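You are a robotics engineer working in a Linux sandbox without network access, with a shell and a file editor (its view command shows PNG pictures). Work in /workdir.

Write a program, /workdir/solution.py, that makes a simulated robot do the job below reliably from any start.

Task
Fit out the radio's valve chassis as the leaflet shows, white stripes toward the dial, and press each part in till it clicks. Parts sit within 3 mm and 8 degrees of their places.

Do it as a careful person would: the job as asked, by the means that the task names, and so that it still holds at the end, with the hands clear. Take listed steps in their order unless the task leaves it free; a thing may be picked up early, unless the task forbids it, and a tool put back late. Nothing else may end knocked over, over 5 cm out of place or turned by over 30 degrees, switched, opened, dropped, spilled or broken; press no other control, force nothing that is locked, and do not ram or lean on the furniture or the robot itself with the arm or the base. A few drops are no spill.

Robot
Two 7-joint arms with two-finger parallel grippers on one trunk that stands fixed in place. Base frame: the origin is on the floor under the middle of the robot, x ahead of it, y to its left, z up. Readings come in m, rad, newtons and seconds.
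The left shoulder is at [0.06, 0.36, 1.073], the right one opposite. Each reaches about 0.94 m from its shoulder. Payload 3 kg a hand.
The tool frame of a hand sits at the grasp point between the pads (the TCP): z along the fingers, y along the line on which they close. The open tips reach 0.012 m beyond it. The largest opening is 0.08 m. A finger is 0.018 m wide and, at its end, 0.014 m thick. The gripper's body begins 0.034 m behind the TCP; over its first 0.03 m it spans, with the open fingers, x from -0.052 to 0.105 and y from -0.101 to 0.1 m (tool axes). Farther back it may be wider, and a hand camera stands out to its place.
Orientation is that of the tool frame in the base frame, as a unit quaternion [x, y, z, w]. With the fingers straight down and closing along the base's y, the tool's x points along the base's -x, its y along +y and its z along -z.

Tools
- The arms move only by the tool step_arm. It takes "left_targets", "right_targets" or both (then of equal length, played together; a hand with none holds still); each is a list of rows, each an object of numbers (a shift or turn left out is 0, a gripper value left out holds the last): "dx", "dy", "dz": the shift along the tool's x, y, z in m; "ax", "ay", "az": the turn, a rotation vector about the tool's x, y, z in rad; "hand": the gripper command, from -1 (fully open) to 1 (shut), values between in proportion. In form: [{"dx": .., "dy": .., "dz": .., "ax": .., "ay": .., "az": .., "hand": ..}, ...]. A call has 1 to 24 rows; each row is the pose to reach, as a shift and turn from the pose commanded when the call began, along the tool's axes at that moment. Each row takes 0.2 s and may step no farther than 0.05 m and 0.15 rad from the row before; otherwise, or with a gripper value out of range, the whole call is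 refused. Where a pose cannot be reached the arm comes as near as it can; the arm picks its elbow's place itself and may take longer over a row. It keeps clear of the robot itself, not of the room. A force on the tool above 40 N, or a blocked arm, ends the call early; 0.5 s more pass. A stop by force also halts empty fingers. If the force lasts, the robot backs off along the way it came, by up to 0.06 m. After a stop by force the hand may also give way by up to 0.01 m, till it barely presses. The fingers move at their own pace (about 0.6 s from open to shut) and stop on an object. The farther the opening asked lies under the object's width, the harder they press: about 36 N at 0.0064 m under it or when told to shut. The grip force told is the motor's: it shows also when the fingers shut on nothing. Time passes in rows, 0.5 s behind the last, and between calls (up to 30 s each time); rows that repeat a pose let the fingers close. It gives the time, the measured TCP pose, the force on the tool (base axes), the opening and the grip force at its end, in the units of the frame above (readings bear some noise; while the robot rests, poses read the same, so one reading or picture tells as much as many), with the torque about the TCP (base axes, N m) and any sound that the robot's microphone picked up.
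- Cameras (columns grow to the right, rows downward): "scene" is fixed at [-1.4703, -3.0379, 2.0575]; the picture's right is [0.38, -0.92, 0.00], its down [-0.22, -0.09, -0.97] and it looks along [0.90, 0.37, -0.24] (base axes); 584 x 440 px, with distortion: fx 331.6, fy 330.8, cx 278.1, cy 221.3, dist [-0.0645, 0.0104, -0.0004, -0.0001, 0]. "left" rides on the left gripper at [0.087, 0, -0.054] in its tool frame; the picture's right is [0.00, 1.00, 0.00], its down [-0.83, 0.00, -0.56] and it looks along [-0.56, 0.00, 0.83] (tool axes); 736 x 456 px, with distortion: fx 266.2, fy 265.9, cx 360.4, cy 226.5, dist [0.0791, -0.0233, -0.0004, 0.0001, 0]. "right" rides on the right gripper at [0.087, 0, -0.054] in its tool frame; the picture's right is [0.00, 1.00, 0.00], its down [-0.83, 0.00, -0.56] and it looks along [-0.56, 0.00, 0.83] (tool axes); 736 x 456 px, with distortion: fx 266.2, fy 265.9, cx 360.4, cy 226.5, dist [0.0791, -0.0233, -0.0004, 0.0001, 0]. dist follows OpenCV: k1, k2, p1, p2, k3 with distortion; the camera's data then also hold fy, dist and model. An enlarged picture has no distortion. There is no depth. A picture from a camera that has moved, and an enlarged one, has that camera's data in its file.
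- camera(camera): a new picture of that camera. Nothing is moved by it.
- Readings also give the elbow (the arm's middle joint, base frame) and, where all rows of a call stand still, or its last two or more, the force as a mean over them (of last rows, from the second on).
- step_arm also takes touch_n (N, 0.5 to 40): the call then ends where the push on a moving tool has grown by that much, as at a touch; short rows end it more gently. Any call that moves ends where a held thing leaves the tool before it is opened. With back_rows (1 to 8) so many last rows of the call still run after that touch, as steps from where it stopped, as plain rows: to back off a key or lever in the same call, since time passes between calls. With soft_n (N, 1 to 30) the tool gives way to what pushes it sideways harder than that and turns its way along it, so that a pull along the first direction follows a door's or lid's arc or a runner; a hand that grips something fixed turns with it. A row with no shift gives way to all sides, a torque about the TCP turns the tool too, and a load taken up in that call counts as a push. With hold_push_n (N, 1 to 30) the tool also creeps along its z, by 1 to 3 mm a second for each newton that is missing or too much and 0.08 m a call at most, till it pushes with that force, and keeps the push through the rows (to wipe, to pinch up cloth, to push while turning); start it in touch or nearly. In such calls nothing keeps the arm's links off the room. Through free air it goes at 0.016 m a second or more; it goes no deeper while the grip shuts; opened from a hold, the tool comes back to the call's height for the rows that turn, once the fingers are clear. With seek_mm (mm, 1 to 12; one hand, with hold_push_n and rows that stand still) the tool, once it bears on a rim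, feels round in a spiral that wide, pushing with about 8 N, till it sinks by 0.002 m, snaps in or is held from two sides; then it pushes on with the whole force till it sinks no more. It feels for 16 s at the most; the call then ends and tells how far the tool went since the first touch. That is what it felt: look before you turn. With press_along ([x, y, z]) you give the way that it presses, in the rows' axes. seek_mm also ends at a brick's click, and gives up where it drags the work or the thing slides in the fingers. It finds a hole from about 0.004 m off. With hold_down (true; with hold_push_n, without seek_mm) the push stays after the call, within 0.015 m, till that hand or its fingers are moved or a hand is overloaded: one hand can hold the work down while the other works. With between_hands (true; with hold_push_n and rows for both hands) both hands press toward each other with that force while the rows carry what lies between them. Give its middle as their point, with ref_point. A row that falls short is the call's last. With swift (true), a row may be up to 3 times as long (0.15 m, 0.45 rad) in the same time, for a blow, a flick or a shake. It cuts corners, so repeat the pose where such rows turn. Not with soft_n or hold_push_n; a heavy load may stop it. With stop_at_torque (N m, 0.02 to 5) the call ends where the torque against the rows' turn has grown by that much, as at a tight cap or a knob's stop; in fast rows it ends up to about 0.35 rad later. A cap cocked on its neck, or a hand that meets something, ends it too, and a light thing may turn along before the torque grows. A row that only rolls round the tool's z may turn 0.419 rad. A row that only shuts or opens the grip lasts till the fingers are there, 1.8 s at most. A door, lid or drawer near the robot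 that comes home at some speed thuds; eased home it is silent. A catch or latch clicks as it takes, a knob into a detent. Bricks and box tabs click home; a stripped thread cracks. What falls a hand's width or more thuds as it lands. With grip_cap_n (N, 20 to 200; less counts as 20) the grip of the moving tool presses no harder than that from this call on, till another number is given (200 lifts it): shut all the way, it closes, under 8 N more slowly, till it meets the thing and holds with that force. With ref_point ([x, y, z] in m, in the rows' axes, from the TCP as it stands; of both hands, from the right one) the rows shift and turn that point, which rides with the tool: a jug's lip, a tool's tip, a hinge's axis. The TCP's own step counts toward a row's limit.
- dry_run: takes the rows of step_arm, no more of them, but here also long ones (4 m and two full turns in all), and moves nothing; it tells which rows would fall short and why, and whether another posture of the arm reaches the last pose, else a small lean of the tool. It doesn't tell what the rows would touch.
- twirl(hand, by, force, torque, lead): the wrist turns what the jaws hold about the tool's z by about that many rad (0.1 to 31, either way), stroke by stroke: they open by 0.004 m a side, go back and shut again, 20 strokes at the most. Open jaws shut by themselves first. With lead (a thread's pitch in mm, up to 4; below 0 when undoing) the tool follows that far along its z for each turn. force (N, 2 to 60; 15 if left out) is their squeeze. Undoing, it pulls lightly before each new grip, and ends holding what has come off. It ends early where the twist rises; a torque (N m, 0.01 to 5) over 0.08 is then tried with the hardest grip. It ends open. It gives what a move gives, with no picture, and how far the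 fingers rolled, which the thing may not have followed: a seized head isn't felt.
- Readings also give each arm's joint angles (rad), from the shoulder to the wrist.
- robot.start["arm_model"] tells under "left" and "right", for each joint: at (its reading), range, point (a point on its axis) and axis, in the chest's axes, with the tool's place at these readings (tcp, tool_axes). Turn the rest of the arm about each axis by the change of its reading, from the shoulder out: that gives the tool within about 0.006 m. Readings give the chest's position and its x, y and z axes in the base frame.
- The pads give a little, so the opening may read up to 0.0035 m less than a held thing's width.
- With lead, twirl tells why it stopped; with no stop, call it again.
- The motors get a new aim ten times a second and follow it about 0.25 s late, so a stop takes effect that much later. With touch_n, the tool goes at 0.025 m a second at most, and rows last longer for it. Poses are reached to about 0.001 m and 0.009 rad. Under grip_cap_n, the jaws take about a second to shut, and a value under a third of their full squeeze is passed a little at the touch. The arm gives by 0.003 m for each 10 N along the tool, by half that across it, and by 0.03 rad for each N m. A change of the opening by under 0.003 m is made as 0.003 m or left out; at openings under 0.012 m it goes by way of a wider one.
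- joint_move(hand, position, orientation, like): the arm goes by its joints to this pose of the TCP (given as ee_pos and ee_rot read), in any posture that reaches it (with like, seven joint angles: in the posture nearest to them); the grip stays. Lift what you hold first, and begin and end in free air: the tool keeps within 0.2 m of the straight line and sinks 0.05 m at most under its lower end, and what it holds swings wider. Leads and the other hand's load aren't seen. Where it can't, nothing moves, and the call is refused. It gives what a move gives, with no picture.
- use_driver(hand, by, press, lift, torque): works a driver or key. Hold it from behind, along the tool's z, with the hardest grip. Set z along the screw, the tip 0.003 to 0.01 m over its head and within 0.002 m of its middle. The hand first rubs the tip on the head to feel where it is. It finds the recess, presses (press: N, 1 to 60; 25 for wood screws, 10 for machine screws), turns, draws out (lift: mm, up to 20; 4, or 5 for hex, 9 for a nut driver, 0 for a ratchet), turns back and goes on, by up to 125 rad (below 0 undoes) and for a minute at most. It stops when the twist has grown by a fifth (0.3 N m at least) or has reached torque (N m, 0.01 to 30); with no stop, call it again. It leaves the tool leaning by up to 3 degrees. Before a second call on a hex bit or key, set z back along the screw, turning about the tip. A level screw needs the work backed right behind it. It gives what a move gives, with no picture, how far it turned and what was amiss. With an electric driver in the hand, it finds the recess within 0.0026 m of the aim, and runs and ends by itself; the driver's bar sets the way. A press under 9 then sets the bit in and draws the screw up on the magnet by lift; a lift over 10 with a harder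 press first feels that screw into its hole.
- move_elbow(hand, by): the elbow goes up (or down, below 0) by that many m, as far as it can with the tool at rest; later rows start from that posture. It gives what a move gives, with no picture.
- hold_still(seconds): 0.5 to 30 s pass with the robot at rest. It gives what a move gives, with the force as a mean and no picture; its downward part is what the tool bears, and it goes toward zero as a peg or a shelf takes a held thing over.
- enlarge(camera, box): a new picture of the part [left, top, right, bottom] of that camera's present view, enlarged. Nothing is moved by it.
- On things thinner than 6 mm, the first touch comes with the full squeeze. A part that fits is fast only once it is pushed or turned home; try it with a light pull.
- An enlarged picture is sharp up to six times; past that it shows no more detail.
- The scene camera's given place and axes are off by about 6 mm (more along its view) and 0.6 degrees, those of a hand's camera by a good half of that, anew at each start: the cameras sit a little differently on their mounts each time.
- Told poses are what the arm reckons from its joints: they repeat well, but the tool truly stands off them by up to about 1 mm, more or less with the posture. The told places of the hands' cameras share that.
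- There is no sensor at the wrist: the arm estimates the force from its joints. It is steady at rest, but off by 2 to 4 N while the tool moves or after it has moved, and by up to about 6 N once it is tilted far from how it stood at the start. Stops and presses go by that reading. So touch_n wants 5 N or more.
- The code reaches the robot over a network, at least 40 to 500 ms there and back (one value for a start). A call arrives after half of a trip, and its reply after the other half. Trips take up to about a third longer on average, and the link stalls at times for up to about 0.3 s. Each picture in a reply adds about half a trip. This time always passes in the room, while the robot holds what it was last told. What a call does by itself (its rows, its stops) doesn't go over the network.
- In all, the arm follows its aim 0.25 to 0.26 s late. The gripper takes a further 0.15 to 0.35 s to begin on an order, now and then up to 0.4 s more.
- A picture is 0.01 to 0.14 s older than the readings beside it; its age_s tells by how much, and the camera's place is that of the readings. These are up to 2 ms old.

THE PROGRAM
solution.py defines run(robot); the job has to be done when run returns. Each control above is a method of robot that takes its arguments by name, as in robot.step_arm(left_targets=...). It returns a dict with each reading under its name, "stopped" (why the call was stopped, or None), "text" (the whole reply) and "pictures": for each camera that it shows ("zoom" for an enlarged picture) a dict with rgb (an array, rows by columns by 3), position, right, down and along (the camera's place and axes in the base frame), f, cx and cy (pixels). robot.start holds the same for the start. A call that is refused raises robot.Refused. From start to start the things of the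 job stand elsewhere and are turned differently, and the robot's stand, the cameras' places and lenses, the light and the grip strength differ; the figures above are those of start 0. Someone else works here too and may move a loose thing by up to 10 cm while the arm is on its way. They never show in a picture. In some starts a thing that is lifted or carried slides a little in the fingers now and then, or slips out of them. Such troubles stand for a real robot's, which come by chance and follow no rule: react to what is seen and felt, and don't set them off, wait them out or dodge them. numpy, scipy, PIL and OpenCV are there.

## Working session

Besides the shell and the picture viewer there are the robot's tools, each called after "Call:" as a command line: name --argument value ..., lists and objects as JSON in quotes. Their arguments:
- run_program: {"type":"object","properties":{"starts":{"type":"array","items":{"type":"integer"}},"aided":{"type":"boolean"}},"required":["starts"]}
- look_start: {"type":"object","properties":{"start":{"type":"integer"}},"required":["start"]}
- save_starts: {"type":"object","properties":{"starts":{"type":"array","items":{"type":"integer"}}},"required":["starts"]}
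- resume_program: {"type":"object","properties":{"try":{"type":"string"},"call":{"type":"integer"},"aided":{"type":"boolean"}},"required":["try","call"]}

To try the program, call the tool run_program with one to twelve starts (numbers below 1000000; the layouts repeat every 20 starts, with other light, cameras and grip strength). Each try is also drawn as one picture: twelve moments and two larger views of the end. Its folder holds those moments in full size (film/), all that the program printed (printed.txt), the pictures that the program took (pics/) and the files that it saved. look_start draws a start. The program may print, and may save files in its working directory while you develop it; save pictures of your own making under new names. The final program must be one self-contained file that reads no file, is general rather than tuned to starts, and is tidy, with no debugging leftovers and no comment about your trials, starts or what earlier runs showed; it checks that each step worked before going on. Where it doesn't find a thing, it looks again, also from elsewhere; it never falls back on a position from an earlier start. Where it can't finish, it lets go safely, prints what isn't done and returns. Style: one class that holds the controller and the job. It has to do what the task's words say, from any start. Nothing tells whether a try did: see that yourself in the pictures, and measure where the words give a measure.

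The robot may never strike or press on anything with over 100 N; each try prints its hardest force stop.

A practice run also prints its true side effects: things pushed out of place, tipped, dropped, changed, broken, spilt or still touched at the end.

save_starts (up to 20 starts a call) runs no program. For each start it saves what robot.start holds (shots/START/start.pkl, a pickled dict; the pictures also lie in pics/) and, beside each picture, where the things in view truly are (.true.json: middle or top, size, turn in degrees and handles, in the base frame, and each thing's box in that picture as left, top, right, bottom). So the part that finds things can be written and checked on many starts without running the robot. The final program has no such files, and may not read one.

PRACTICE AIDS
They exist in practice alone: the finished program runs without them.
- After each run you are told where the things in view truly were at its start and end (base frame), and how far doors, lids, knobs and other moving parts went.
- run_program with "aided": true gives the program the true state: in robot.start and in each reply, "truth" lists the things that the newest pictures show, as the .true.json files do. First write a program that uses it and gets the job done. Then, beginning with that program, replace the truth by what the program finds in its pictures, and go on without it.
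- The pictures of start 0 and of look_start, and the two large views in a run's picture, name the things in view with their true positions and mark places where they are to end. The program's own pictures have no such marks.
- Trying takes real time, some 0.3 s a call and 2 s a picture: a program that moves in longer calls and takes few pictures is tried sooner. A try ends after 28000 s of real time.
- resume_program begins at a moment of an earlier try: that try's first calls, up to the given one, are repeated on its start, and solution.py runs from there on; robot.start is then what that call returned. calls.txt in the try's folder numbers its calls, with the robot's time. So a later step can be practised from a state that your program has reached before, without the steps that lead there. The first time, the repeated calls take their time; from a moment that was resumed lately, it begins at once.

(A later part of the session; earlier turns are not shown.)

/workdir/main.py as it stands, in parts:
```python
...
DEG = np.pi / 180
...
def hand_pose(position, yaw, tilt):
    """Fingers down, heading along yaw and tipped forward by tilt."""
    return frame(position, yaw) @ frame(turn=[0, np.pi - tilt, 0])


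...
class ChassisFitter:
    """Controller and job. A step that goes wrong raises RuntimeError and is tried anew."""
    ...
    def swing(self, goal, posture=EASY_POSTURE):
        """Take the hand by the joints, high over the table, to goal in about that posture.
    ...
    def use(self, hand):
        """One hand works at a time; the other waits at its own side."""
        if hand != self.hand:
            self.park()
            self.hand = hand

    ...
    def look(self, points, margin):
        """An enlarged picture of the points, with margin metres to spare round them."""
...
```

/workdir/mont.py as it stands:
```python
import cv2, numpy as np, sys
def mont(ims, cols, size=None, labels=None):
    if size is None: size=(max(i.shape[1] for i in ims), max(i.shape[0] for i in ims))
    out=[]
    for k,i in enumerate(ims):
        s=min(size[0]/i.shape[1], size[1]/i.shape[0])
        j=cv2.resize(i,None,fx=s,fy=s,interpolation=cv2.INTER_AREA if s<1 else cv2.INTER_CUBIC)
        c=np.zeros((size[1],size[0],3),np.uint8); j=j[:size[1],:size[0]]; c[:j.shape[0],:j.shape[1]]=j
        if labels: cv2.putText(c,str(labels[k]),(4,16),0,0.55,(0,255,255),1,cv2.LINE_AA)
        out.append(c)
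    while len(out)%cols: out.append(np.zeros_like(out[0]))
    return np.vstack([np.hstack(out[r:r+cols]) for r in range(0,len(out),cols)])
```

```bash
cd /workdir && cat mkdev.sh mkres.py devfoot.py dropfoot.py; ls runs
```

```text
cd /workdir; (cat main.py; echo "DROPS=${1:-[]};PARTS=${2:-None};STATE=None"; cat devfoot.py) > solution.py; python -m py_compile solution.py
# python mkres.py run logindex part[,part] : dev build that resumes with that log entry's map, part unsure
import sys,base64
from dl import *
l=load(sys.argv[1])[int(sys.argv[2])];names=sys.argv[3].split(',')
S=dict(mount=l['mount'],chassis=l['chassis'],boards=l['boards'],loose=l['loose'],fitted=l['fitted'],unsure={names[0]},hand=sys.argv[4])
open('solution.py','w').write(open('main.py').read()+'ARM=%r\n'%pickle.load(open(sorted(glob.glob('shots/*/start.pkl'))[0],'rb'))['arm_model']+'PARTS=None;DROPS=[];ONLY=%r;STATE=%r\n'%(names,base64.b64encode(pickle.dumps(S)).decode())+open('devfoot.py').read())


# ======== DEV ========
import pickle, sys, time, traceback
np.set_printoptions(precision=1, suppress=True, linewidth=200)
_f = open('dev.txt', 'w')
def L(*a): print(*a, file=_f, flush=True)
KEY={'gold':'gold radio','red':'red radio','grey':'grey radio','tall':'tall clear','round':'round clear','green':'green coil','orange':'orange coil','blue':'blue capacitor','fuse':'white fuse','back can':'screening can','front can':'screening can'}
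def d6(A,B): return offset(B,A)/[MM,MM,MM,DEG,DEG,DEG]
def ps(T): return f'[{T[0,3]*1000:.1f} {T[1,3]*1000:.1f} {T[2,3]*1000:.1f} y{yaw_of(T)/DEG:.1f}]'
_print=print
def print(*a,**k):
    _print(*a,**k)
    if 'file' not in k: L('!!',*a)
class Dev(ChassisFitter):
    log=[];truth=None;name=None
    def look(s,points,margin):
        o=s.robot.enlarge;r={}
        class W:
            def enlarge(_,**k): r.update(o(**k));return r
        rb=s.robot;s.robot=W()
        try: v=super().look(points,margin)
        finally: s.robot=rb
        s.truth=r.get('truth');s.idx=len(s.log)
        s.log.append(dict(tag=sys._getframe(1).f_code.co_name+' '+str(s.name),h=s.hand,pic=r['pictures']['zoom'],truth=s.truth,tool=s.tool(s.hand),mount=dict(s.mount),chassis=s.chassis,boards=dict(s.boards),loose=dict(s.loose),fitted=list(s.fitted),held=s.held and (s.held.name,s.held.pose)))
        return v
    def err(s,name,T):
        ts=[t for t in s.truth or [] if KEY[name] in t['name']]
        if not ts: return ''
        t=min(ts,key=lambda t:norm(np.array(t['centre'][:2])-T[:2,3]));H=t['foot_top_z'][1]-t['foot_top_z'][0];pin=.016*bool(SHAPES[name].pins)
        c=apply(T,[0,0,H/2-pin])
        return f"err{(c-t['centre'])*1000} yaw{(yaw_of(T)/DEG-t['yaw']-90+180)%360-180:.0f} tilt{t['tilt']}"
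    def call(s,control,**k):
        try: st=super().call(control,**k)
        except s.robot.Refused as e:
            L('   REFUSED',control,str(e)[:400],k.get('position'),np.round(k.get('like',0),2),s.now[s.hand+'_joint angles']);raise
        for l in s.now['text'].split('\n'):
            if 'heard' in l or 'leant' in l or ('stopped' in l and 'as much as was asked' not in l) or ':' not in l: L('   >',l[:150],'t',s.now['time'])
        return st
    def calibrate(s,*a):
        super().calibrate(*a);L('cal',s.hand,s.mount[s.hand]*1000,ps(s.chassis),'n',s.idx)
    def survey_board(s,b):
        super().survey_board(b);L('board',b,ps(s.boards[b]),'#',s.idx)
    def attempt(s,name):
        s.name=name;return super().attempt(name)
    def due(s): return [n for n in super().due() if not PARTS or n in PARTS]
    def route(s,name):
        t=time.time();p=super().route(name)
        L(name,'None' if p is None else '%s %s h%d y%d t%d m%.0f'%(p.hand,p.kind,round(p.grip[2,3]*1000),round(yaw_of(p.grip@frame(turn=[0,np.pi,0]))/DEG),round(np.degrees(np.arccos(-p.grip[2,2]))),p.merit),'cpu %.0f'%(time.time()-t),'t',s.now['time']);return p
    def search_part(s,name):
        t=time.time();r=super().search_part(name);T=s.loose[name]
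        L('  SEARCH',name,r,ps(T),'axis',T[:3,2]*10,s.err(name,T),'#',s.idx,'cpu %.0f'%(time.time()-t));return r
    def lift(s):
        if s.held.name in s.drops:
            name=s.held.name;s.drops.remove(name);rng=s.rng;can='can' in name
            T=s.tool(s.hand);h=rng.uniform(.035,.06)
            s.go(raised(T,.025),step=.008);s.go(raised(T,h),step=.02);T=s.tool(s.hand)
            s.move(frame(T[:3,3]+[rng.uniform(-.04,-.015) if can else rng.uniform(0,.02),rng.uniform(-.012,.012),0])@frame(turn=[rng.uniform(-.25,.25),rng.uniform(-.5,.3) if can else rng.uniform(-.1,.3),0])@frame(-T[:3,3])@T,touch_n=6)
            s.move(s.tool(s.hand),opening=.08 if can else s.now[s.hand+'_width']+.012,rest=6);s.move(raised(s.tool(s.hand),.08));s.set_jaws(0);L('  DROPPED',name);s.check_grip()
        super().lift()
    def spot(s,view,shape,guess,reach,grip=None):
        T,q=super().spot(view,shape,guess,reach,grip)
        L('  spot#%d'%s.idx,'pocket' if shape is POCKET else '',d6(T,guess)[[0,1,5]],'q%.2f'%q,'' if shape is POCKET else s.err(s.name,T));return T,q
    def fit(s,*a,**k):
        r=super().fit(*a,**k);s.qs=getattr(s,'qs',[])[-9:]+[r[1]];return r
    def measure_held(s,view):
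        a=s.held.pose;ok=super().measure_held(view)
        L('  held#%d'%s.idx,d6(s.held.pose,a),'q%.2f'%max(s.qs),s.err(s.name,s.tool(s.hand)@s.held.pose),'w',s.now[s.hand+'_width']);return ok
    def fit_chassis(s,view,guess,socket=None):
        C=super().fit_chassis(view,guess,socket);S=frame(np.r_[SOCKETS[socket or 'red'],0]*MM)
        L('  chassis',None if C is None else d6(C@S,guess@S)[[0,1,2,5]]);return C
    def push(s,target,force):
        g=super().push(target,force);L('  push',force,'gap %.1f'%(g*1000),s.now[s.hand+'_ft_force']);return g
def run(robot):
    if STATE:
        robot.start['pictures']={h:robot.camera(camera=h)['pictures'][h] for h in SIDE};robot.start.setdefault('arm_model',ARM)
    d=Dev(robot);d.rng=np.random.default_rng(int(np.asarray(robot.start['pictures']['left']['rgb']).sum()));d.drops=[str(d.rng.choice(g)) for g in DROPS]
    if STATE:
        import base64;S=pickle.loads(base64.b64decode(STATE));d.__dict__.update(S);d.survey=lambda:None
        if ONLY: d.due=lambda f=d.due:[n for n in f() if n in ONLY]
    try: d.do_job()
    except Exception: print(traceback.format_exc())
    pickle.dump(d.log,open('log.pkl','wb'))

def run(robot):
    d=Dev(robot);rng=np.random.default_rng(int(robot.start['left_ee_pos'][0]*1e4)+int(robot.start['pictures']['left']['rgb'].sum())%1000)
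    try:
        ChassisFitter.survey(d)
        A=[rng.choice(['orange','green','blue']),'fuse',rng.choice(['back can','front can'])];B=list(rng.permutation(['round','tall','grey','red','gold']))[:2]
        for name in A+B:
            name=str(name);d.name=name;hand='right' if name in A else 'left'
            try:
                try: p,_=d.route(name)
                except RuntimeError: p=None
                if p is None or p.hand!=hand: p=d.plan(name,hand,d.loose[name],d.loose[name])
                if p is None: continue
                d.pick(name,p);T=d.tool(hand);h=rng.uniform(.035,.06)
                d.go(raised(T,.025),step=.008);d.go(raised(T,h),step=.02);d.held=None
                T=d.tool(hand);d.move(frame(T[:3,3]+[-.02 if 'can' in name else rng.uniform(0,.02),rng.uniform(-.012,.012),0])@frame(turn=[rng.uniform(-.15,.15),-.3 if 'can' in name else rng.uniform(0,.3),0])@frame(-T[:3,3])@T,touch_n=6)
                d.move(d.tool(hand),opening=d.now[hand+'_width']+.008,rest=6);d.set_jaws(.08)
                for k in range(3): d.overview(at_height(d.loose[name],.78)[:3,3],k,.15)
                t=[t for t in d.truth if KEY[name] in t['name']];L('DROP',name,'h %.0f'%(h*1000),ps(d.loose[name]),[(x['centre'],x['yaw'],x['tilt']) for x in t])
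            except RuntimeError as e:
                L('ERR',name,e);d.held=None;d.set_jaws(.08);d.rise()
    except Exception: print(traceback.format_exc())
    pickle.dump(d.log,open('log.pkl','wb'))
002_start1
003_start12
004_start1
005_start1
006_start1
007_start1
008_start1
009_start1
010_start0
010_start2
010_start3
010_start4
010_start5
010_start6
011_start0
011_start2
011_start3
011_start4
012_start10
012_start11
012_start12
012_start13
012_start5
012_start7
012_start8
012_start9
013_start14
014_start11
014_start15
014_start16
014_start17
014_start18
014_start19
014_start25
014_start34
014_start5
014_start6
015_start0
015_start1
015_start2
015_start3
015_start4
015_start7
016_start10
016_start12
016_start13
016_start25
016_start8
016_start9
017_start11
017_start16
017_start17
017_start25
017_start34
017_start6
018_start2
018_start3
018_start4
018_start7
019_start4
020_start4
021_start4
022_start4
023_start10
023_start12
023_start8
023_start9
024_start20
024_start21
024_start22
024_start23
024_start24
024_start26
025_start27
025_start28
025_start29
025_start40
025_start43
025_start46
026_start30
026_start31
026_start32
026_start33
026_start35
026_start36
026_start37
026_start38
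026_start39
026_start49
027_start50
027_start51
027_start52
027_start53
027_start54
```

```bash
cd /workdir; ls shots; cat dl.py; cat t11.py; ls runs/027_start54; cat runs/027_start54/dev.txt | grep -v "spot\|push\|held#\|chassis" | head -40
```

```text
0
1
10
11
12
13
14
15
16
17
18
19
2
3
4
5
6
7
8
9
import pickle,glob,numpy as np,cv2,sys,time,collections
from mont import mont
import main
from main import *
np.set_printoptions(precision=1,suppress=True,linewidth=200)
KEY={'gold':'gold radio','red':'red radio','grey':'grey radio','tall':'tall clear','round':'round clear','green':'green coil','orange':'orange coil','blue':'blue capacitor','fuse':'white fuse','back can':'screening can','front can':'screening can'}
def load(r): return pickle.load(open(f'/workdir/runs/{r}/log.pkl','rb'))
def bgr(l,gam=.7): return np.ascontiguousarray((255*(l['pic']['rgb'][::-1,::-1,::-1]/255)**gam).astype(np.uint8))
def tr(l,name): return [t for t in l['truth'] or [] if KEY.get(name,name) in t['name'] and t['centre'][2]>.7]
ST=pickle.load(open('/workdir/shots/0/start.pkl','rb'))
def mk(l):
    v=ChassisFitter.__new__(ChassisFitter)
    v.mount=dict(l['mount']);v.chassis=l['chassis'];v.boards=dict(l['boards']);v.loose=dict(l['loose']);v.fitted=list(l['fitted']);v.hand=l['h']
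    v.missed_grips=[];v.held=l['held'] and SimpleNamespace(name=l['held'][0],pose=l['held'][1]);v.tool=lambda h:l['tool']
    w=v.view_of(l['h'],l['pic']);v.lens={h:SimpleNamespace(on_tool=inv(l['tool'])@w.told) for h in SIDE}
    v.robot=SimpleNamespace(start=ST);v.arms={h:{k:np.array(x) for k,x in ST['arm_model'][h].items()} for h in SIDE}
    return v,w
def d6(A,B): return offset(B,A)/[MM,MM,MM,DEG,DEG,DEG]
def dots(v,w,P,im=None,k=1,col=(0,255,0),gam=.7):
    if im is None: im=cv2.resize((255*(w.rgb[...,::-1]/255)**gam).astype(np.uint8),None,fx=k,fy=k,interpolation=cv2.INTER_CUBIC)
    for a in (v.project(w,P)+.5)*k-.5: cv2.circle(im,tuple(int(np.clip(x,-1e4,1e4)*8) for x in a),9,col,-1,cv2.LINE_AA,3)
    return im
def flip(im): return np.ascontiguousarray(im[::-1,::-1])
def draw(v,w,shape,T,feat=1,grip=None,k=2,pad=30):
    P=apply(T,v.edges(w,shape,T,feat,grip)[0]*MM);im=dots(v,w,P,k=k);uv=v.project(w,P)
    lo=np.clip(uv.min(0)*k-pad,0,np.array(im.shape[1::-1])-50).astype(int);hi=np.maximum(uv.max(0)*k+pad,lo+50).astype(int)
    return flip(im[lo[1]:hi[1],lo[0]:hi[0]])
from dl import *
st=pickle.load(open(sorted(glob.glob('shots/*/start.pkl'))[0],'rb'))
def show(p): return 'None' if p is None else '%s %s h%d y%d t%d m%.0f'%(p.hand[0],p.kind[:3],round(p.grip[2,3]*1000),round(yaw_of(p.grip@frame(turn=[0,np.pi,0]))/DEG),round(np.degrees(np.arccos(-p.grip[2,2]))),p.merit)
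if __name__=='__main__':
  for r in ['014_start5','014_start11','014_start15','014_start17','014_start18','014_start34','016_start8','016_start9','016_start10','015_start3']:
    l=[l for l in load(r) if l['tag'].startswith('sight')][0];v,_=mk(l);v.robot=SimpleNamespace(start=st);t0=time.time();o=''
    for n in SOCKETS:
        for k in range(3):
            p=v.route(n);o+=f'{n[:2]}:{show(p)}; '
            if p is None or p.kind=='seat': break
            v.loose[n]=p.target
        v.fitted.append(n)
        if len(v.loose)>0: del v.loose[n]
    print(r[9:],'%.0fs'%(time.time()-t0),o,flush=True)
calls.txt
dev.txt
film
film.png
log.pkl
pics
printed.txt
solution.py
cal right [-0.8 -2.4  9.1 -4.6 -1.3  0.7] [799.1 116.3 804.0 y2.2] n 3
board coils [759.2 -210.8 752.0 y10.0] # 4
cal left [-2.   2.3  6.9 -3.2 -2.4 -2.9] [799.0 116.5 804.0 y2.2] n 8
board valves [776.3 458.6 752.0 y10.0] # 9
orange left seat h45 y0 t30 m18 cpu 1 t 38.0
   > heard: snap t 78.8
green right pocket h45 y0 t30 m17 cpu 1 t 84.2
green left seat h45 y0 t30 m18 cpu 1 t 130.5
   > heard: snap t 172.7
back can right pocket h73 y-50 t25 m13 cpu 1 t 177.9
  DROPPED back can
!! back can: it slipped out of the fingers
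board coils [759.2 -210.8 752.0 y10.0] # 25
  SEARCH back can True [842.2 -136.2 782.7 y4.2] axis [ 9.8  0.7 -1.8] err[-6.5 -0.4  1.5] yaw2 tilt101 # 31 cpu 65
back can None cpu 2 t 270.2
front can right pocket h69 y0 t20 m16 cpu 1 t 270.2
back can None cpu 3 t 311.9
front can left seat h73 y0 t30 m18 cpu 1 t 311.9
   > heard: snap t 358.6
back can None cpu 2 t 363.7
blue left seat h60 y-40 t35 m17 cpu 0 t 363.7
   > heard: snap t 400.0
back can None cpu 2 t 405.3
round left seat h60 y-40 t15 m13 cpu 0 t 405.3
   > heard: snap t 444.1
back can None cpu 2 t 449.4
!! Not fitted: back can, tall, fuse, grey, red, gold
```

```bash
cd /workdir && time python t11.py 2>&1 | tail -30
```

```text
5 5s or:l sea h45 y0 t30 m18; gr:l sea h45 y-40 t50 m12; ba:r poc h69 y-50 t20 m16; ba:l sea h69 y0 t10 m17; fr:r poc h69 y0 t20 m16; fr:l sea h73 y0 t30 m18; bl:l sea h60 y-30 t30 m17; ro:l sea h60 y-40 t10 m15; ta:l sea h92 y40 t30 m14; fu:l sea h23 y0 t30 m16; gr:l sea h75 y20 t30 m15; re:l sea h45 y-30 t25 m17; go:l sea h56 y-50 t15 m16; 
11 6s or:l sea h45 y0 t30 m18; gr:r poc h45 y0 t30 m17; gr:l sea h45 y0 t30 m18; ba:r poc h69 y-50 t20 m16; ba:l sea h73 y-30 t30 m17; fr:r poc h69 y0 t20 m16; fr:l sea h73 y0 t30 m18; bl:l sea h60 y-30 t40 m17; ro:l sea h60 y-40 t10 m15; ta:l sea h92 y40 t30 m14; fu:r sea h23 y0 t15 m16; gr:l sea h75 y20 t30 m15; re:l sea h45 y-30 t25 m17; go:l sea h56 y-50 t15 m16; 
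15 6s or:l sea h45 y0 t30 m18; gr:r poc h45 y0 t30 m17; gr:l sea h45 y0 t30 m18; ba:r poc h73 y-50 t25 m15; ba:l sea h73 y-30 t30 m17; fr:r poc h69 y0 t20 m16; fr:l sea h73 y0 t30 m18; bl:l sea h60 y-40 t45 m16; ro:l sea h60 y-40 t10 m16; ta:l sea h92 y40 t30 m14; fu:r sea h23 y0 t15 m16; gr:l sea h75 y20 t30 m15; re:l sea h45 y-30 t25 m17; go:l sea h56 y-50 t15 m16; 
17 7s or:l sea h45 y0 t30 m18; gr:r poc h45 y0 t30 m17; gr:l sea h45 y0 t30 m18; ba:r poc h78 y-50 t15 m11; ba:l sea h73 y-30 t30 m17; fr:r poc h69 y0 t20 m16; fr:l sea h73 y0 t30 m18; bl:l sea h65 y-30 t40 m16; ro:l sea h60 y-40 t10 m16; ta:l sea h92 y40 t30 m14; fu:r sea h23 y0 t15 m16; gr:l sea h75 y20 t30 m15; re:l sea h45 y-30 t25 m17; go:l sea h56 y-50 t15 m16; 
18 5s or:l sea h45 y0 t30 m18; gr:l sea h45 y-30 t50 m13; ba:r poc h69 y-50 t20 m16; ba:l sea h73 y-30 t30 m17; fr:r poc h69 y0 t20 m16; fr:l sea h73 y0 t30 m18; bl:l sea h60 y-30 t30 m17; ro:l sea h60 y-40 t15 m11; ta:l sea h92 y40 t30 m14; fu:l sea h23 y0 t30 m16; gr:l sea h75 y20 t30 m15; re:l sea h45 y-30 t25 m17; go:l sea h56 y-50 t15 m16; 
34 6s or:l sea h45 y0 t30 m18; gr:r poc h45 y0 t30 m17; gr:l sea h45 y0 t30 m18; ba:r poc h73 y-50 t25 m13; ba:l sea h73 y-30 t30 m17; fr:r poc h69 y0 t20 m16; fr:l sea h73 y0 t30 m18; bl:l sea h60 y-40 t35 m17; ro:l sea h60 y-40 t15 m13; ta:l sea h92 y40 t30 m14; fu:r sea h23 y0 t15 m16; gr:l sea h75 y20 t30 m15; re:l sea h45 y-30 t25 m17; go:l sea h56 y-50 t15 m16; 
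8 6s or:l sea h45 y0 t30 m18; gr:r poc h45 y0 t30 m17; gr:l sea h45 y0 t30 m18; ba:r poc h69 y-50 t20 m16; ba:l sea h69 y0 t10 m17; fr:r poc h69 y0 t20 m16; fr:l sea h73 y0 t30 m18; bl:l sea h60 y-30 t35 m17; ro:l sea h60 y-40 t10 m16; ta:l sea h92 y40 t30 m14; fu:r sea h23 y0 t15 m16; gr:l sea h75 y20 t30 m15; re:l sea h45 y-30 t25 m17; go:l sea h56 y-50 t15 m16; 
9 5s or:l sea h45 y0 t30 m18; gr:l sea h45 y-50 t50 m14; ba:r poc h69 y-50 t20 m16; ba:l sea h69 y0 t10 m17; fr:r poc h69 y0 t20 m16; fr:l sea h73 y0 t30 m18; bl:l sea h60 y-30 t30 m17; ro:l sea h60 y-40 t15 m13; ta:l sea h92 y40 t30 m14; fu:r sea h23 y0 t15 m16; gr:l sea h75 y20 t30 m15; re:l sea h45 y-30 t25 m17; go:l sea h56 y-50 t15 m16; 
10 5s or:l sea h45 y0 t30 m18; gr:l sea h45 y-50 t50 m13; ba:r poc h69 y-50 t20 m16; ba:l sea h69 y0 t10 m17; fr:r poc h69 y0 t20 m16; fr:l sea h73 y0 t30 m18; bl:l sea h60 y-30 t35 m17; ro:l sea h60 y-40 t15 m13; ta:l sea h92 y40 t30 m14; fu:r sea h23 y0 t15 m16; gr:l sea h75 y20 t30 m15; re:l sea h45 y-30 t25 m17; go:l sea h56 y-50 t15 m16; 
3 5s or:l sea h45 y0 t30 m18; gr:l sea h45 y-40 t50 m14; ba:r poc h69 y-50 t20 m16; ba:l sea h69 y0 t10 m17; fr:r poc h69 y0 t20 m16; fr:l sea h73 y0 t30 m18; bl:l sea h60 y-40 t30 m17; ro:l sea h60 y-40 t15 m12; ta:l sea h92 y40 t30 m14; fu:l sea h23 y0 t35 m16; gr:l sea h75 y20 t30 m15; re:l sea h45 y-30 t25 m17; go:l sea h56 y-50 t15 m16; 
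real	0m58.489s
user	0m58.022s
sys	0m0.616s
```

```bash
cd /workdir && grep -n "26[0-9]\.\|27[0-2]\." runs/027_start54/calls.txt | cut -c1-150 | tail; tail -12 runs/027_start54/calls.txt | cut -c1-150; cat t20.py; cat runs/027_start52/dev.txt | grep -v "spot\|push\|held#\|chassis" | head -60
```

```text
132:132 264.7 s joint_move
133:133 264.8 s enlarge
134:134 267.2 s joint_move
135:135 267.3 s enlarge
136:136 270.2 s joint_move
137:137 270.4 s enlarge
223 434.6 s step_arm
224 434.7 s enlarge
225 436.5 s step_arm
226 437.6 s step_arm
227 438.6 s step_arm
228 441.4 s step_arm
229 444.1 s step_arm
230 446.4 s step_arm
231 446.5 s enlarge
232 448.0 s step_arm
233 449.4 s step_arm
234 454.5 s joint_move
from dl import *
from t11 import show
from multiprocessing import Pool
def f(r,i,n,gone):
    L=load(r);l=L[i+1] if i+1<len(L) else L[i];v,w=mk(l);t0=time.time();v.loose[n]=v.resting(CAN,v.loose[n],0)
    for g in gone:
        if g in v.loose: del v.loose[g];v.fitted.append(g)
    o=f'{r} {i} {v.loose[n][:3,3]*1000} {v.loose[n][:3,2]*10} -{len(gone)}: '
    for k in range(5):
        p=v.route(n);o+=show(p)+'; '
        if p is None or p.kind=='seat': break
        v.loose[n]=p.target
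    return o+'%.0fs'%(time.time()-t0)
C=[('023_start10',36,'back can'),('023_start10',58,'front can'),('023_start12',31,'back can'),('023_start9',48,'front can'),('026_start37',32,'back can'),('027_start52',155,'front can'),('027_start54',31,'back can')]
if __name__=='__main__':
    for o in Pool(2).starmap(f,[(*c,g) for c in C for g in ([],['blue','front can' if c[2]=='back can' else 'back can'])],1): print(o)
cal right [-2.9  0.5  3.8 -2.3 -4.   1.6] [793.8 129.4 804.0 y5.7] n 3
board coils [761.5 -215.3 752.0 y2.0] # 4
cal left [-0.7 -0.4  8.5 -2.9 -0.9 -1.2] [793.9 128.7 804.0 y5.6] n 8
board valves [789.0 438.0 752.0 y0.0] # 9
orange left seat h45 y0 t30 m18 cpu 1 t 44.3
   > heard: thud, thud t 71.4
   > stopped in row 14 (left hand): the held thing left the tool; the commanded pose is now the measured one t 71.4
!! orange: it slipped out of the fingers
board valves [789.0 438.0 752.0 y0.0] # 13
  SEARCH orange True [621.2 182.9 756.9 y-1.3] axis [10.  -0.2 -0.5] err[-22.8  -0.2   0.7] yaw-0 tilt92 # 28 cpu 202
orange left bed h45 y0 t90 m11 cpu 4 t 248.1
board valves [789.0 438.0 752.0 y0.0] # 32
  SEARCH orange True [640.5 129.1 755.6 y179.7] axis [-10.    0.   -0.4] err[23.  -0.9 -0.5] yaw-0 tilt92 # 38 cpu 16
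orange left pocket h45 y0 t50 m9 cpu 1 t 330.7
   > stopped in row 4 (left hand): the held thing left the tool; the commanded pose is now the measured one t 357.0
!! orange: it slipped out of the fingers
   > heard: thud, thud t 359.2
board valves [789.0 438.0 752.0 y0.0] # 42
   REFUSED joint_move it found no way there; nothing moved [0.74, 0.07029072153626184, 1.05] [0.  0.3 0.  1.9 0.  0.7 0. ] [0.534, 0.476, -0.005, 1.457, 0.002, 1.21, 0.525]
   REFUSED joint_move it found no way there; nothing moved [0.74, 0.07029072153626184, 1.05] [0.  0.3 0.  1.9 0.  0.7 0. ] [0.644, 0.726, -0.106, 1.103, -0.021, 1.138, 0.576]
  SEARCH orange False [639.3 129.6 755.7 y179.7] axis [-10.    0.1  -0.4] err[ 505.3 -229.3  739.4] yaw-121 tilt92 # 90 cpu 572
!! orange: it is not found
green right pocket h45 y0 t30 m17 cpu 1 t 848.8
board valves [789.0 438.0 752.0 y0.0] # 96
   REFUSED joint_move it found no way there; nothing moved [0.74, 0.07068371357961417, 1.05] [0.  0.3 0.  1.9 0.  0.7 0. ] [0.536, 0.482, -0.009, 1.45, 0.005, 1.215, 0.525]
   REFUSED joint_move it found no way there; nothing moved [0.74, 0.07068371357961417, 1.05] [0.  0.3 0.  1.9 0.  0.7 0. ] [0.648, 0.726, -0.11, 1.105, -0.021, 1.136, 0.578]
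  SEARCH orange False [639.3 129.6 755.7 y179.7] axis [-10.    0.1  -0.4] err[ 505.3 -229.3  739.4] yaw-121 tilt92 # 141 cpu 555
!! orange: it is not found
green left seat h45 y0 t30 m18 cpu 1 t 1407.8
   > heard: snap t 1481.3
front can right pocket h73 y40 t30 m16 cpu 1 t 1487.6
  DROPPED front can
!! front can: it slipped out of the fingers
board coils [761.5 -215.3 752.0 y2.0] # 149
  SEARCH front can True [944.5 -251.9 831.7 y0.0] axis [ -0.  -0. -10.] err[ 0.5  0.1 -0.3] yaw18 tilt180 # 155 cpu 65
front can None cpu 1 t 1583.9
blue left seat h60 y-50 t40 m16 cpu 0 t 1583.9
   > heard: snap t 1629.7
front can None cpu 1 t 1635.5
round left seat h60 y-40 t10 m14 cpu 0 t 1635.5
   > heard: snap t 1678.0
front can None cpu 1 t 1683.7
!! Not fitted: orange, back can, front can, tall, fuse, grey, red, gold
```

```bash
cd /workdir && python mkres.py 027_start54 31 "back can,front can,blue" right && python -m py_compile solution.py && echo ok
```

```text
ok
```

Call:
resume_program --try "027_start54" --call 137 --aided true

```text
start 54: the program ran to its end; ended at 933 s after 274 calls; force stops 0; side effects: none; picture: runs/028_start54/film.png
truly, at the start (base frame, m): valve chassis middle [0.793, 0.116, 0.79], turned -88.0 degrees; gold radio valve middle [0.714, 0.383, 0.805], turned -105.0 degrees; red radio valve middle [0.692, 0.513, 0.8], turned -60.0 degrees; grey radio valve middle [0.703, 0.448, 0.808], turned -70.0 degrees; tall clear radio valve middle [0.764, 0.525, 0.818], turned -50.0 degrees; round clear radio valve middle [0.775, 0.46, 0.806], turned -95.0 degrees; green coil middle [0.696, -0.287, 0.797], turned -56.0 degrees; orange coil middle [0.676, -0.156, 0.797], turned -101.0 degrees; blue capacitor middle [0.748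, -0.145, 0.806], turned -66.0 degrees; white fuse plug middle [0.686, -0.221, 0.78], turned -81.0 degrees; screening can middle [0.825, -0.159, 0.798], turned -81.0 degrees; screening can middle [0.837, -0.238, 0.798], turned -81.0 degrees; coil board middle [0.758, -0.21, 0.756], turned -81.0 degrees; valve board middle [0.775, 0.46, 0.756], turned -80.0 degrees
truly, at the end (base frame, m): valve chassis middle [0.793, 0.116, 0.79], turned -88.0 degrees; gold radio valve middle [0.714, 0.383, 0.805], turned -105.0 degrees; red radio valve middle [0.692, 0.513, 0.8], turned -60.0 degrees; grey radio valve middle [0.703, 0.448, 0.808], turned -70.0 degrees; tall clear radio valve middle [0.764, 0.525, 0.818], turned -50.0 degrees; round clear radio valve middle [0.775, 0.46, 0.806], turned -95.0 degrees; green coil middle [0.752, 0.251, 0.829], turned -88.0 degrees; blue capacitor middle [0.844, 0.05, 0.838], turned -88.0 degrees; white fuse plug middle [0.686, -0.221, 0.78], turned -81.0 degrees; screening can middle [0.836, 0.254, 0.831], turned -76.0 degrees; screening can middle [0.752, 0.251, 0.831], turned -89.0 degrees
back can: it is not where it was expected
Not fitted: round, tall, fuse, grey, red, gold
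```

```bash
cd /workdir && cat runs/028_start54/dev.txt | cut -c1-170 | grep -v "push\|chassis" | head -80
```

```text
board coils [759.2 -210.8 752.0 y10.0] # 1
  SEARCH back can True [842.0 -136.3 782.8 y4.2] axis [ 9.8  0.7 -1.8] err[-6.7 -0.5  1.6] yaw2 tilt101 # 7 cpu 69
back can None cpu 2 t 329.1
front can right pocket h69 y0 t20 m16 cpu 1 t 329.1
  spot#8  [-1.7 -0.5 -0. ] q0.69 err[ 0.4 -0.2 -0. ] yaw1 tilt0
  spot#9  [ 0.1 -0.  -0. ] q0.60 err[ 0.5 -0.2 -0. ] yaw1 tilt0
  held#10 [ 0.5  0.2 -0.  -0.1 -0.   0. ] q0.92 err[-0.1  0.3  0.7] yaw1 tilt0 w 0.0536
  spot#10 pocket [-0.6  1.2  0. ] q0.57 
  spot#11  [ 0.1 -0.1  0. ] q0.84 err[-0.4 -0.3 -0. ] yaw1 tilt0
back can right bed h15 y-160 t120 m-2 cpu 2 t 371.8
board coils [759.2 -210.8 752.0 y10.0] # 15
  SEARCH back can True [559.3 115.7 767.1 y4.0] axis [10.   0.7  0. ] err[-15.7  -1.2   0.2] yaw-0 tilt90 # 27 cpu 124
back can left bed h73 y0 t70 m18 cpu 4 t 528.9
board coils [759.2 -210.8 752.0 y10.0] # 31
  SEARCH back can True [651.6 123.8 766.9 y-179.3] axis [-10.   -0.1  -0.1] err[15.1  0.4  0.7] yaw-0 tilt90 # 37 cpu 66
back can left flat h73 y0 t40 m16 cpu 1 t 638.7
  held#40 [ 0.6 -0.2 -0.5 -0.  -0.1  0. ] q0.84 err[ 0.1 -1.  -0. ] yaw-11 tilt1 w 0.0526
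  spot#41  [-0.7  1.  -0. ] q0.70 err[ 0.  -0.1 -0. ] yaw-11 tilt0
board coils [759.2 -210.8 752.0 y10.0] # 43
  SEARCH back can True [654.2 2.2 740.1 y-75.0] axis [ 0. -0. 10.] err[0.2 0.2 0.1] yaw-11 tilt0 # 49 cpu 19
back can left seat h69 y0 t10 m17 cpu 0 t 718.1
  spot#50  [ 0.  -0.7 -0. ] q0.74 err[-0.4 -0.   0.1] yaw-11 tilt0
  spot#51  [-0.1  0.8 -0. ] q0.14 err[ 27.3 -64.7   0.1] yaw-11 tilt0
!! back can: it is not where it was expected
board coils [759.2 -210.8 752.0 y10.0] # 53
  SEARCH back can True [627.7 66.5 739.6 y-75.0] axis [ 0. -0. 10.] err[ 0.7 -0.5 -0.4] yaw-11 tilt0 # 59 cpu 65
back can left seat h69 y0 t10 m17 cpu 0 t 794.5
  spot#60  [-0.3 -0.5 -0. ] q0.70 err[ 0.2 -0.3 -0.4] yaw-11 tilt0
  spot#61  [ 0.2  0.  -0. ] q0.68 err[ 0.3 -0.5 -0.4] yaw-11 tilt0
  held#62 [ 0.2 -0.9 -0.2 -0.1  0.1 -0. ] q0.63 err[ 0.6 -0.3 -0.5] yaw-11 tilt0 w 0.0526
  held#63 [-0.1 -0.1  0.5  0.1 -0.   0. ] q0.63 err[0.1 0.2 0.3] yaw-11 tilt1 w 0.0526
   > heard: snap t 838.3
  spot#64  [ 0.1 -0.3  0. ] q0.77 err[-0.2  0.1  0. ] yaw-12 tilt0
front can left seat h73 y0 t30 m18 cpu 0 t 843.2
  spot#65  [ 0.5 -0.1  0. ] q0.74 err[ 0.  -0.5 -0. ] yaw1 tilt0
  spot#66  [0.  0.1 0. ] q0.80 err[ 0.1 -0.3 -0. ] yaw1 tilt0
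  held#67 [-0.2 -0.  -0.6  0.1  0.   0. ] q0.72 err[ 0.4 -0.3 -0.4] yaw1 tilt0 w 0.0536
  held#68 [ 0.  -0.1  0.3  0.1 -0.   0. ] q0.70 err[ 0.3 -0.6 -0.2] yaw1 tilt0 w 0.0536
   > heard: snap t 883.5
  spot#69  [0.1 0.5 0. ] q0.63 err[ 0.1  0.2 -0.2] yaw1 tilt0
blue left seat h60 y-40 t35 m17 cpu 0 t 888.4
  spot#70  [-0.   1.1 -1.2] q0.93 err[-0.8  0.2 -0. ] yaw-0 tilt0
  spot#71  [ 0.2 -0.2  0.2] q0.89 err[-0.6  0.1 -0. ] yaw-0 tilt0
  held#72 [ 0.2 -0.8 -0.3 -0.4 -0.3  0.3] q0.87 err[-0.2  0.2  0.1] yaw1 tilt0 w 0.0349
   > heard: snap t 924.7
  spot#73  [ 1.6 -1.3  1.3] q0.86 err[ 1.2 -0.9  0.2] yaw1 tilt1
!! Not fitted: round, tall, fuse, grey, red, gold
```

View /workdir/runs/028_start54/film.png

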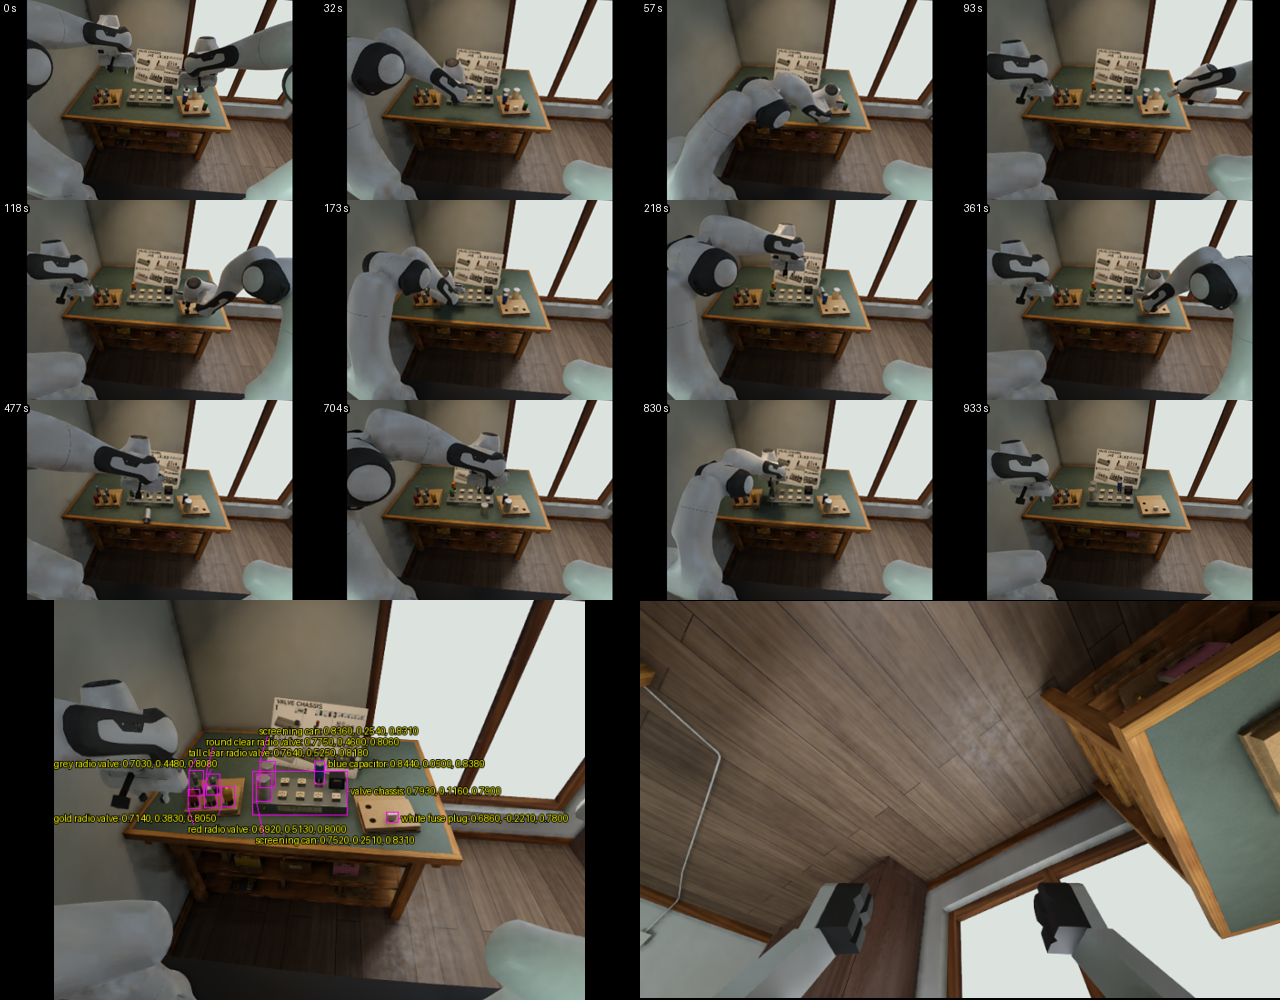

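```bash
cd /workdir && (cat main.py; cat <<'EOF'

def run(robot):
    d=ChassisFitter(robot);d.use('right');d.use('left')
    d.swing(hand_pose((0.72,0.14,1.04),0,38*DEG))
    v=d.look([(1.05,-0.05,0.76),(1.05,0.35,0.76),(1.1,-0.05,1.0),(1.1,0.35,1.0)],0.03)
    cv2.imwrite('leaf.png',v.rgb[::-1,::-1,::-1].astype(np.uint8))
EOF
) > solution.py && python -m py_compile solution.py && echo ok
```

```text
ok
```

Call:
run_program --starts '[0]' --aided true

```text
start 0: the program ran to its end; ended at 5 s after 3 calls; force stops 0; side effects: none; picture: runs/029_start0/film.png
truly, at the start (base frame, m): valve chassis middle [0.77, 0.109, 0.79], turned -87.0 degrees; gold radio valve middle [0.675, 0.369, 0.805], turned -104.0 degrees; red radio valve middle [0.649, 0.498, 0.8], turned -59.0 degrees; grey radio valve middle [0.662, 0.434, 0.808], turned -69.0 degrees; tall clear radio valve middle [0.72, 0.513, 0.818], turned -49.0 degrees; round clear radio valve middle [0.733, 0.448, 0.806], turned -94.0 degrees; green coil middle [0.65, -0.264, 0.797], turned -72.0 degrees; orange coil middle [0.667, -0.133, 0.797], turned -117.0 degrees; blue capacitor middle [0.739, -0.142, 0.806], turned -82.0 degrees; white fuse plug middle [0.658, -0.198, 0.78], turned -97.0 degrees; screening can middle [0.809, -0.178, 0.798], turned -97.0 degrees; screening can middle [0.799, -0.257, 0.798], turned -97.0 degrees; coil board middle [0.731, -0.208, 0.756], turned -97.0 degrees; valve board middle [0.733, 0.448, 0.756], turned -79.0 degrees
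truly, at the end (base frame, m): valve chassis middle [0.77, 0.109, 0.79], turned -87.0 degrees; gold radio valve middle [0.675, 0.369, 0.805], turned -104.0 degrees; red radio valve middle [0.649, 0.498, 0.8], turned -59.0 degrees; grey radio valve middle [0.662, 0.434, 0.808], turned -69.0 degrees; tall clear radio valve middle [0.72, 0.513, 0.818], turned -49.0 degrees; round clear radio valve middle [0.733, 0.448, 0.806], turned -94.0 degrees; green coil middle [0.65, -0.264, 0.797], turned -72.0 degrees; orange coil middle [0.667, -0.133, 0.797], turned -117.0 degrees; blue capacitor middle [0.739, -0.142, 0.806], turned -82.0 degrees; white fuse plug middle [0.658, -0.198, 0.78], turned -97.0 degrees; screening can middle [0.809, -0.178, 0.798], turned -97.0 degrees; screening can middle [0.799, -0.257, 0.798], turned -97.0 degrees; valve board middle [0.733, 0.448, 0.756], turned -79.0 degrees; radio leaflet middle [1.093, 0.199, 0.873], turned -94.0 degrees
```

View /workdir/runs/029_start0/leaf.png

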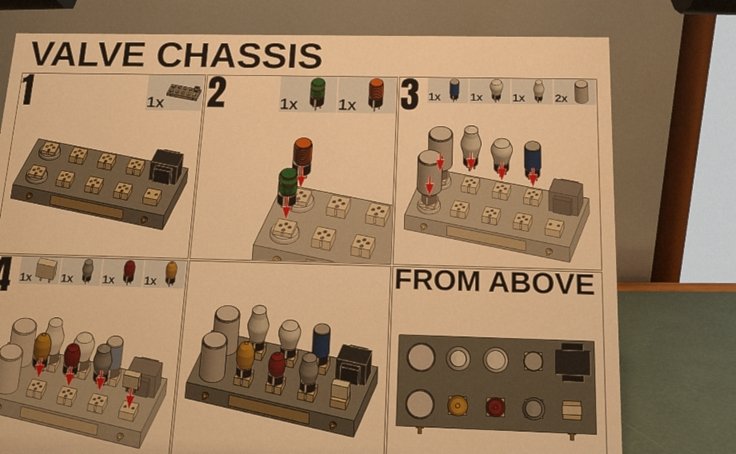

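```bash
cd /workdir && sed -i 's/(1.05,-0.05,0.76),(1.05,0.35,0.76),(1.1,-0.05,1.0),(1.1,0.35,1.0)\],0.03/(1.05,-0.1,0.75),(1.05,0.42,0.75),(1.1,-0.1,1.0),(1.1,0.42,1.0)],0.02/' solution.py && tail -4 solution.py
```

```text
    d=ChassisFitter(robot);d.use('right');d.use('left')
    d.swing(hand_pose((0.72,0.14,1.04),0,38*DEG))
    v=d.look([(1.05,-0.1,0.75),(1.05,0.42,0.75),(1.1,-0.1,1.0),(1.1,0.42,1.0)],0.02)
    cv2.imwrite('leaf.png',v.rgb[::-1,::-1,::-1].astype(np.uint8))
```

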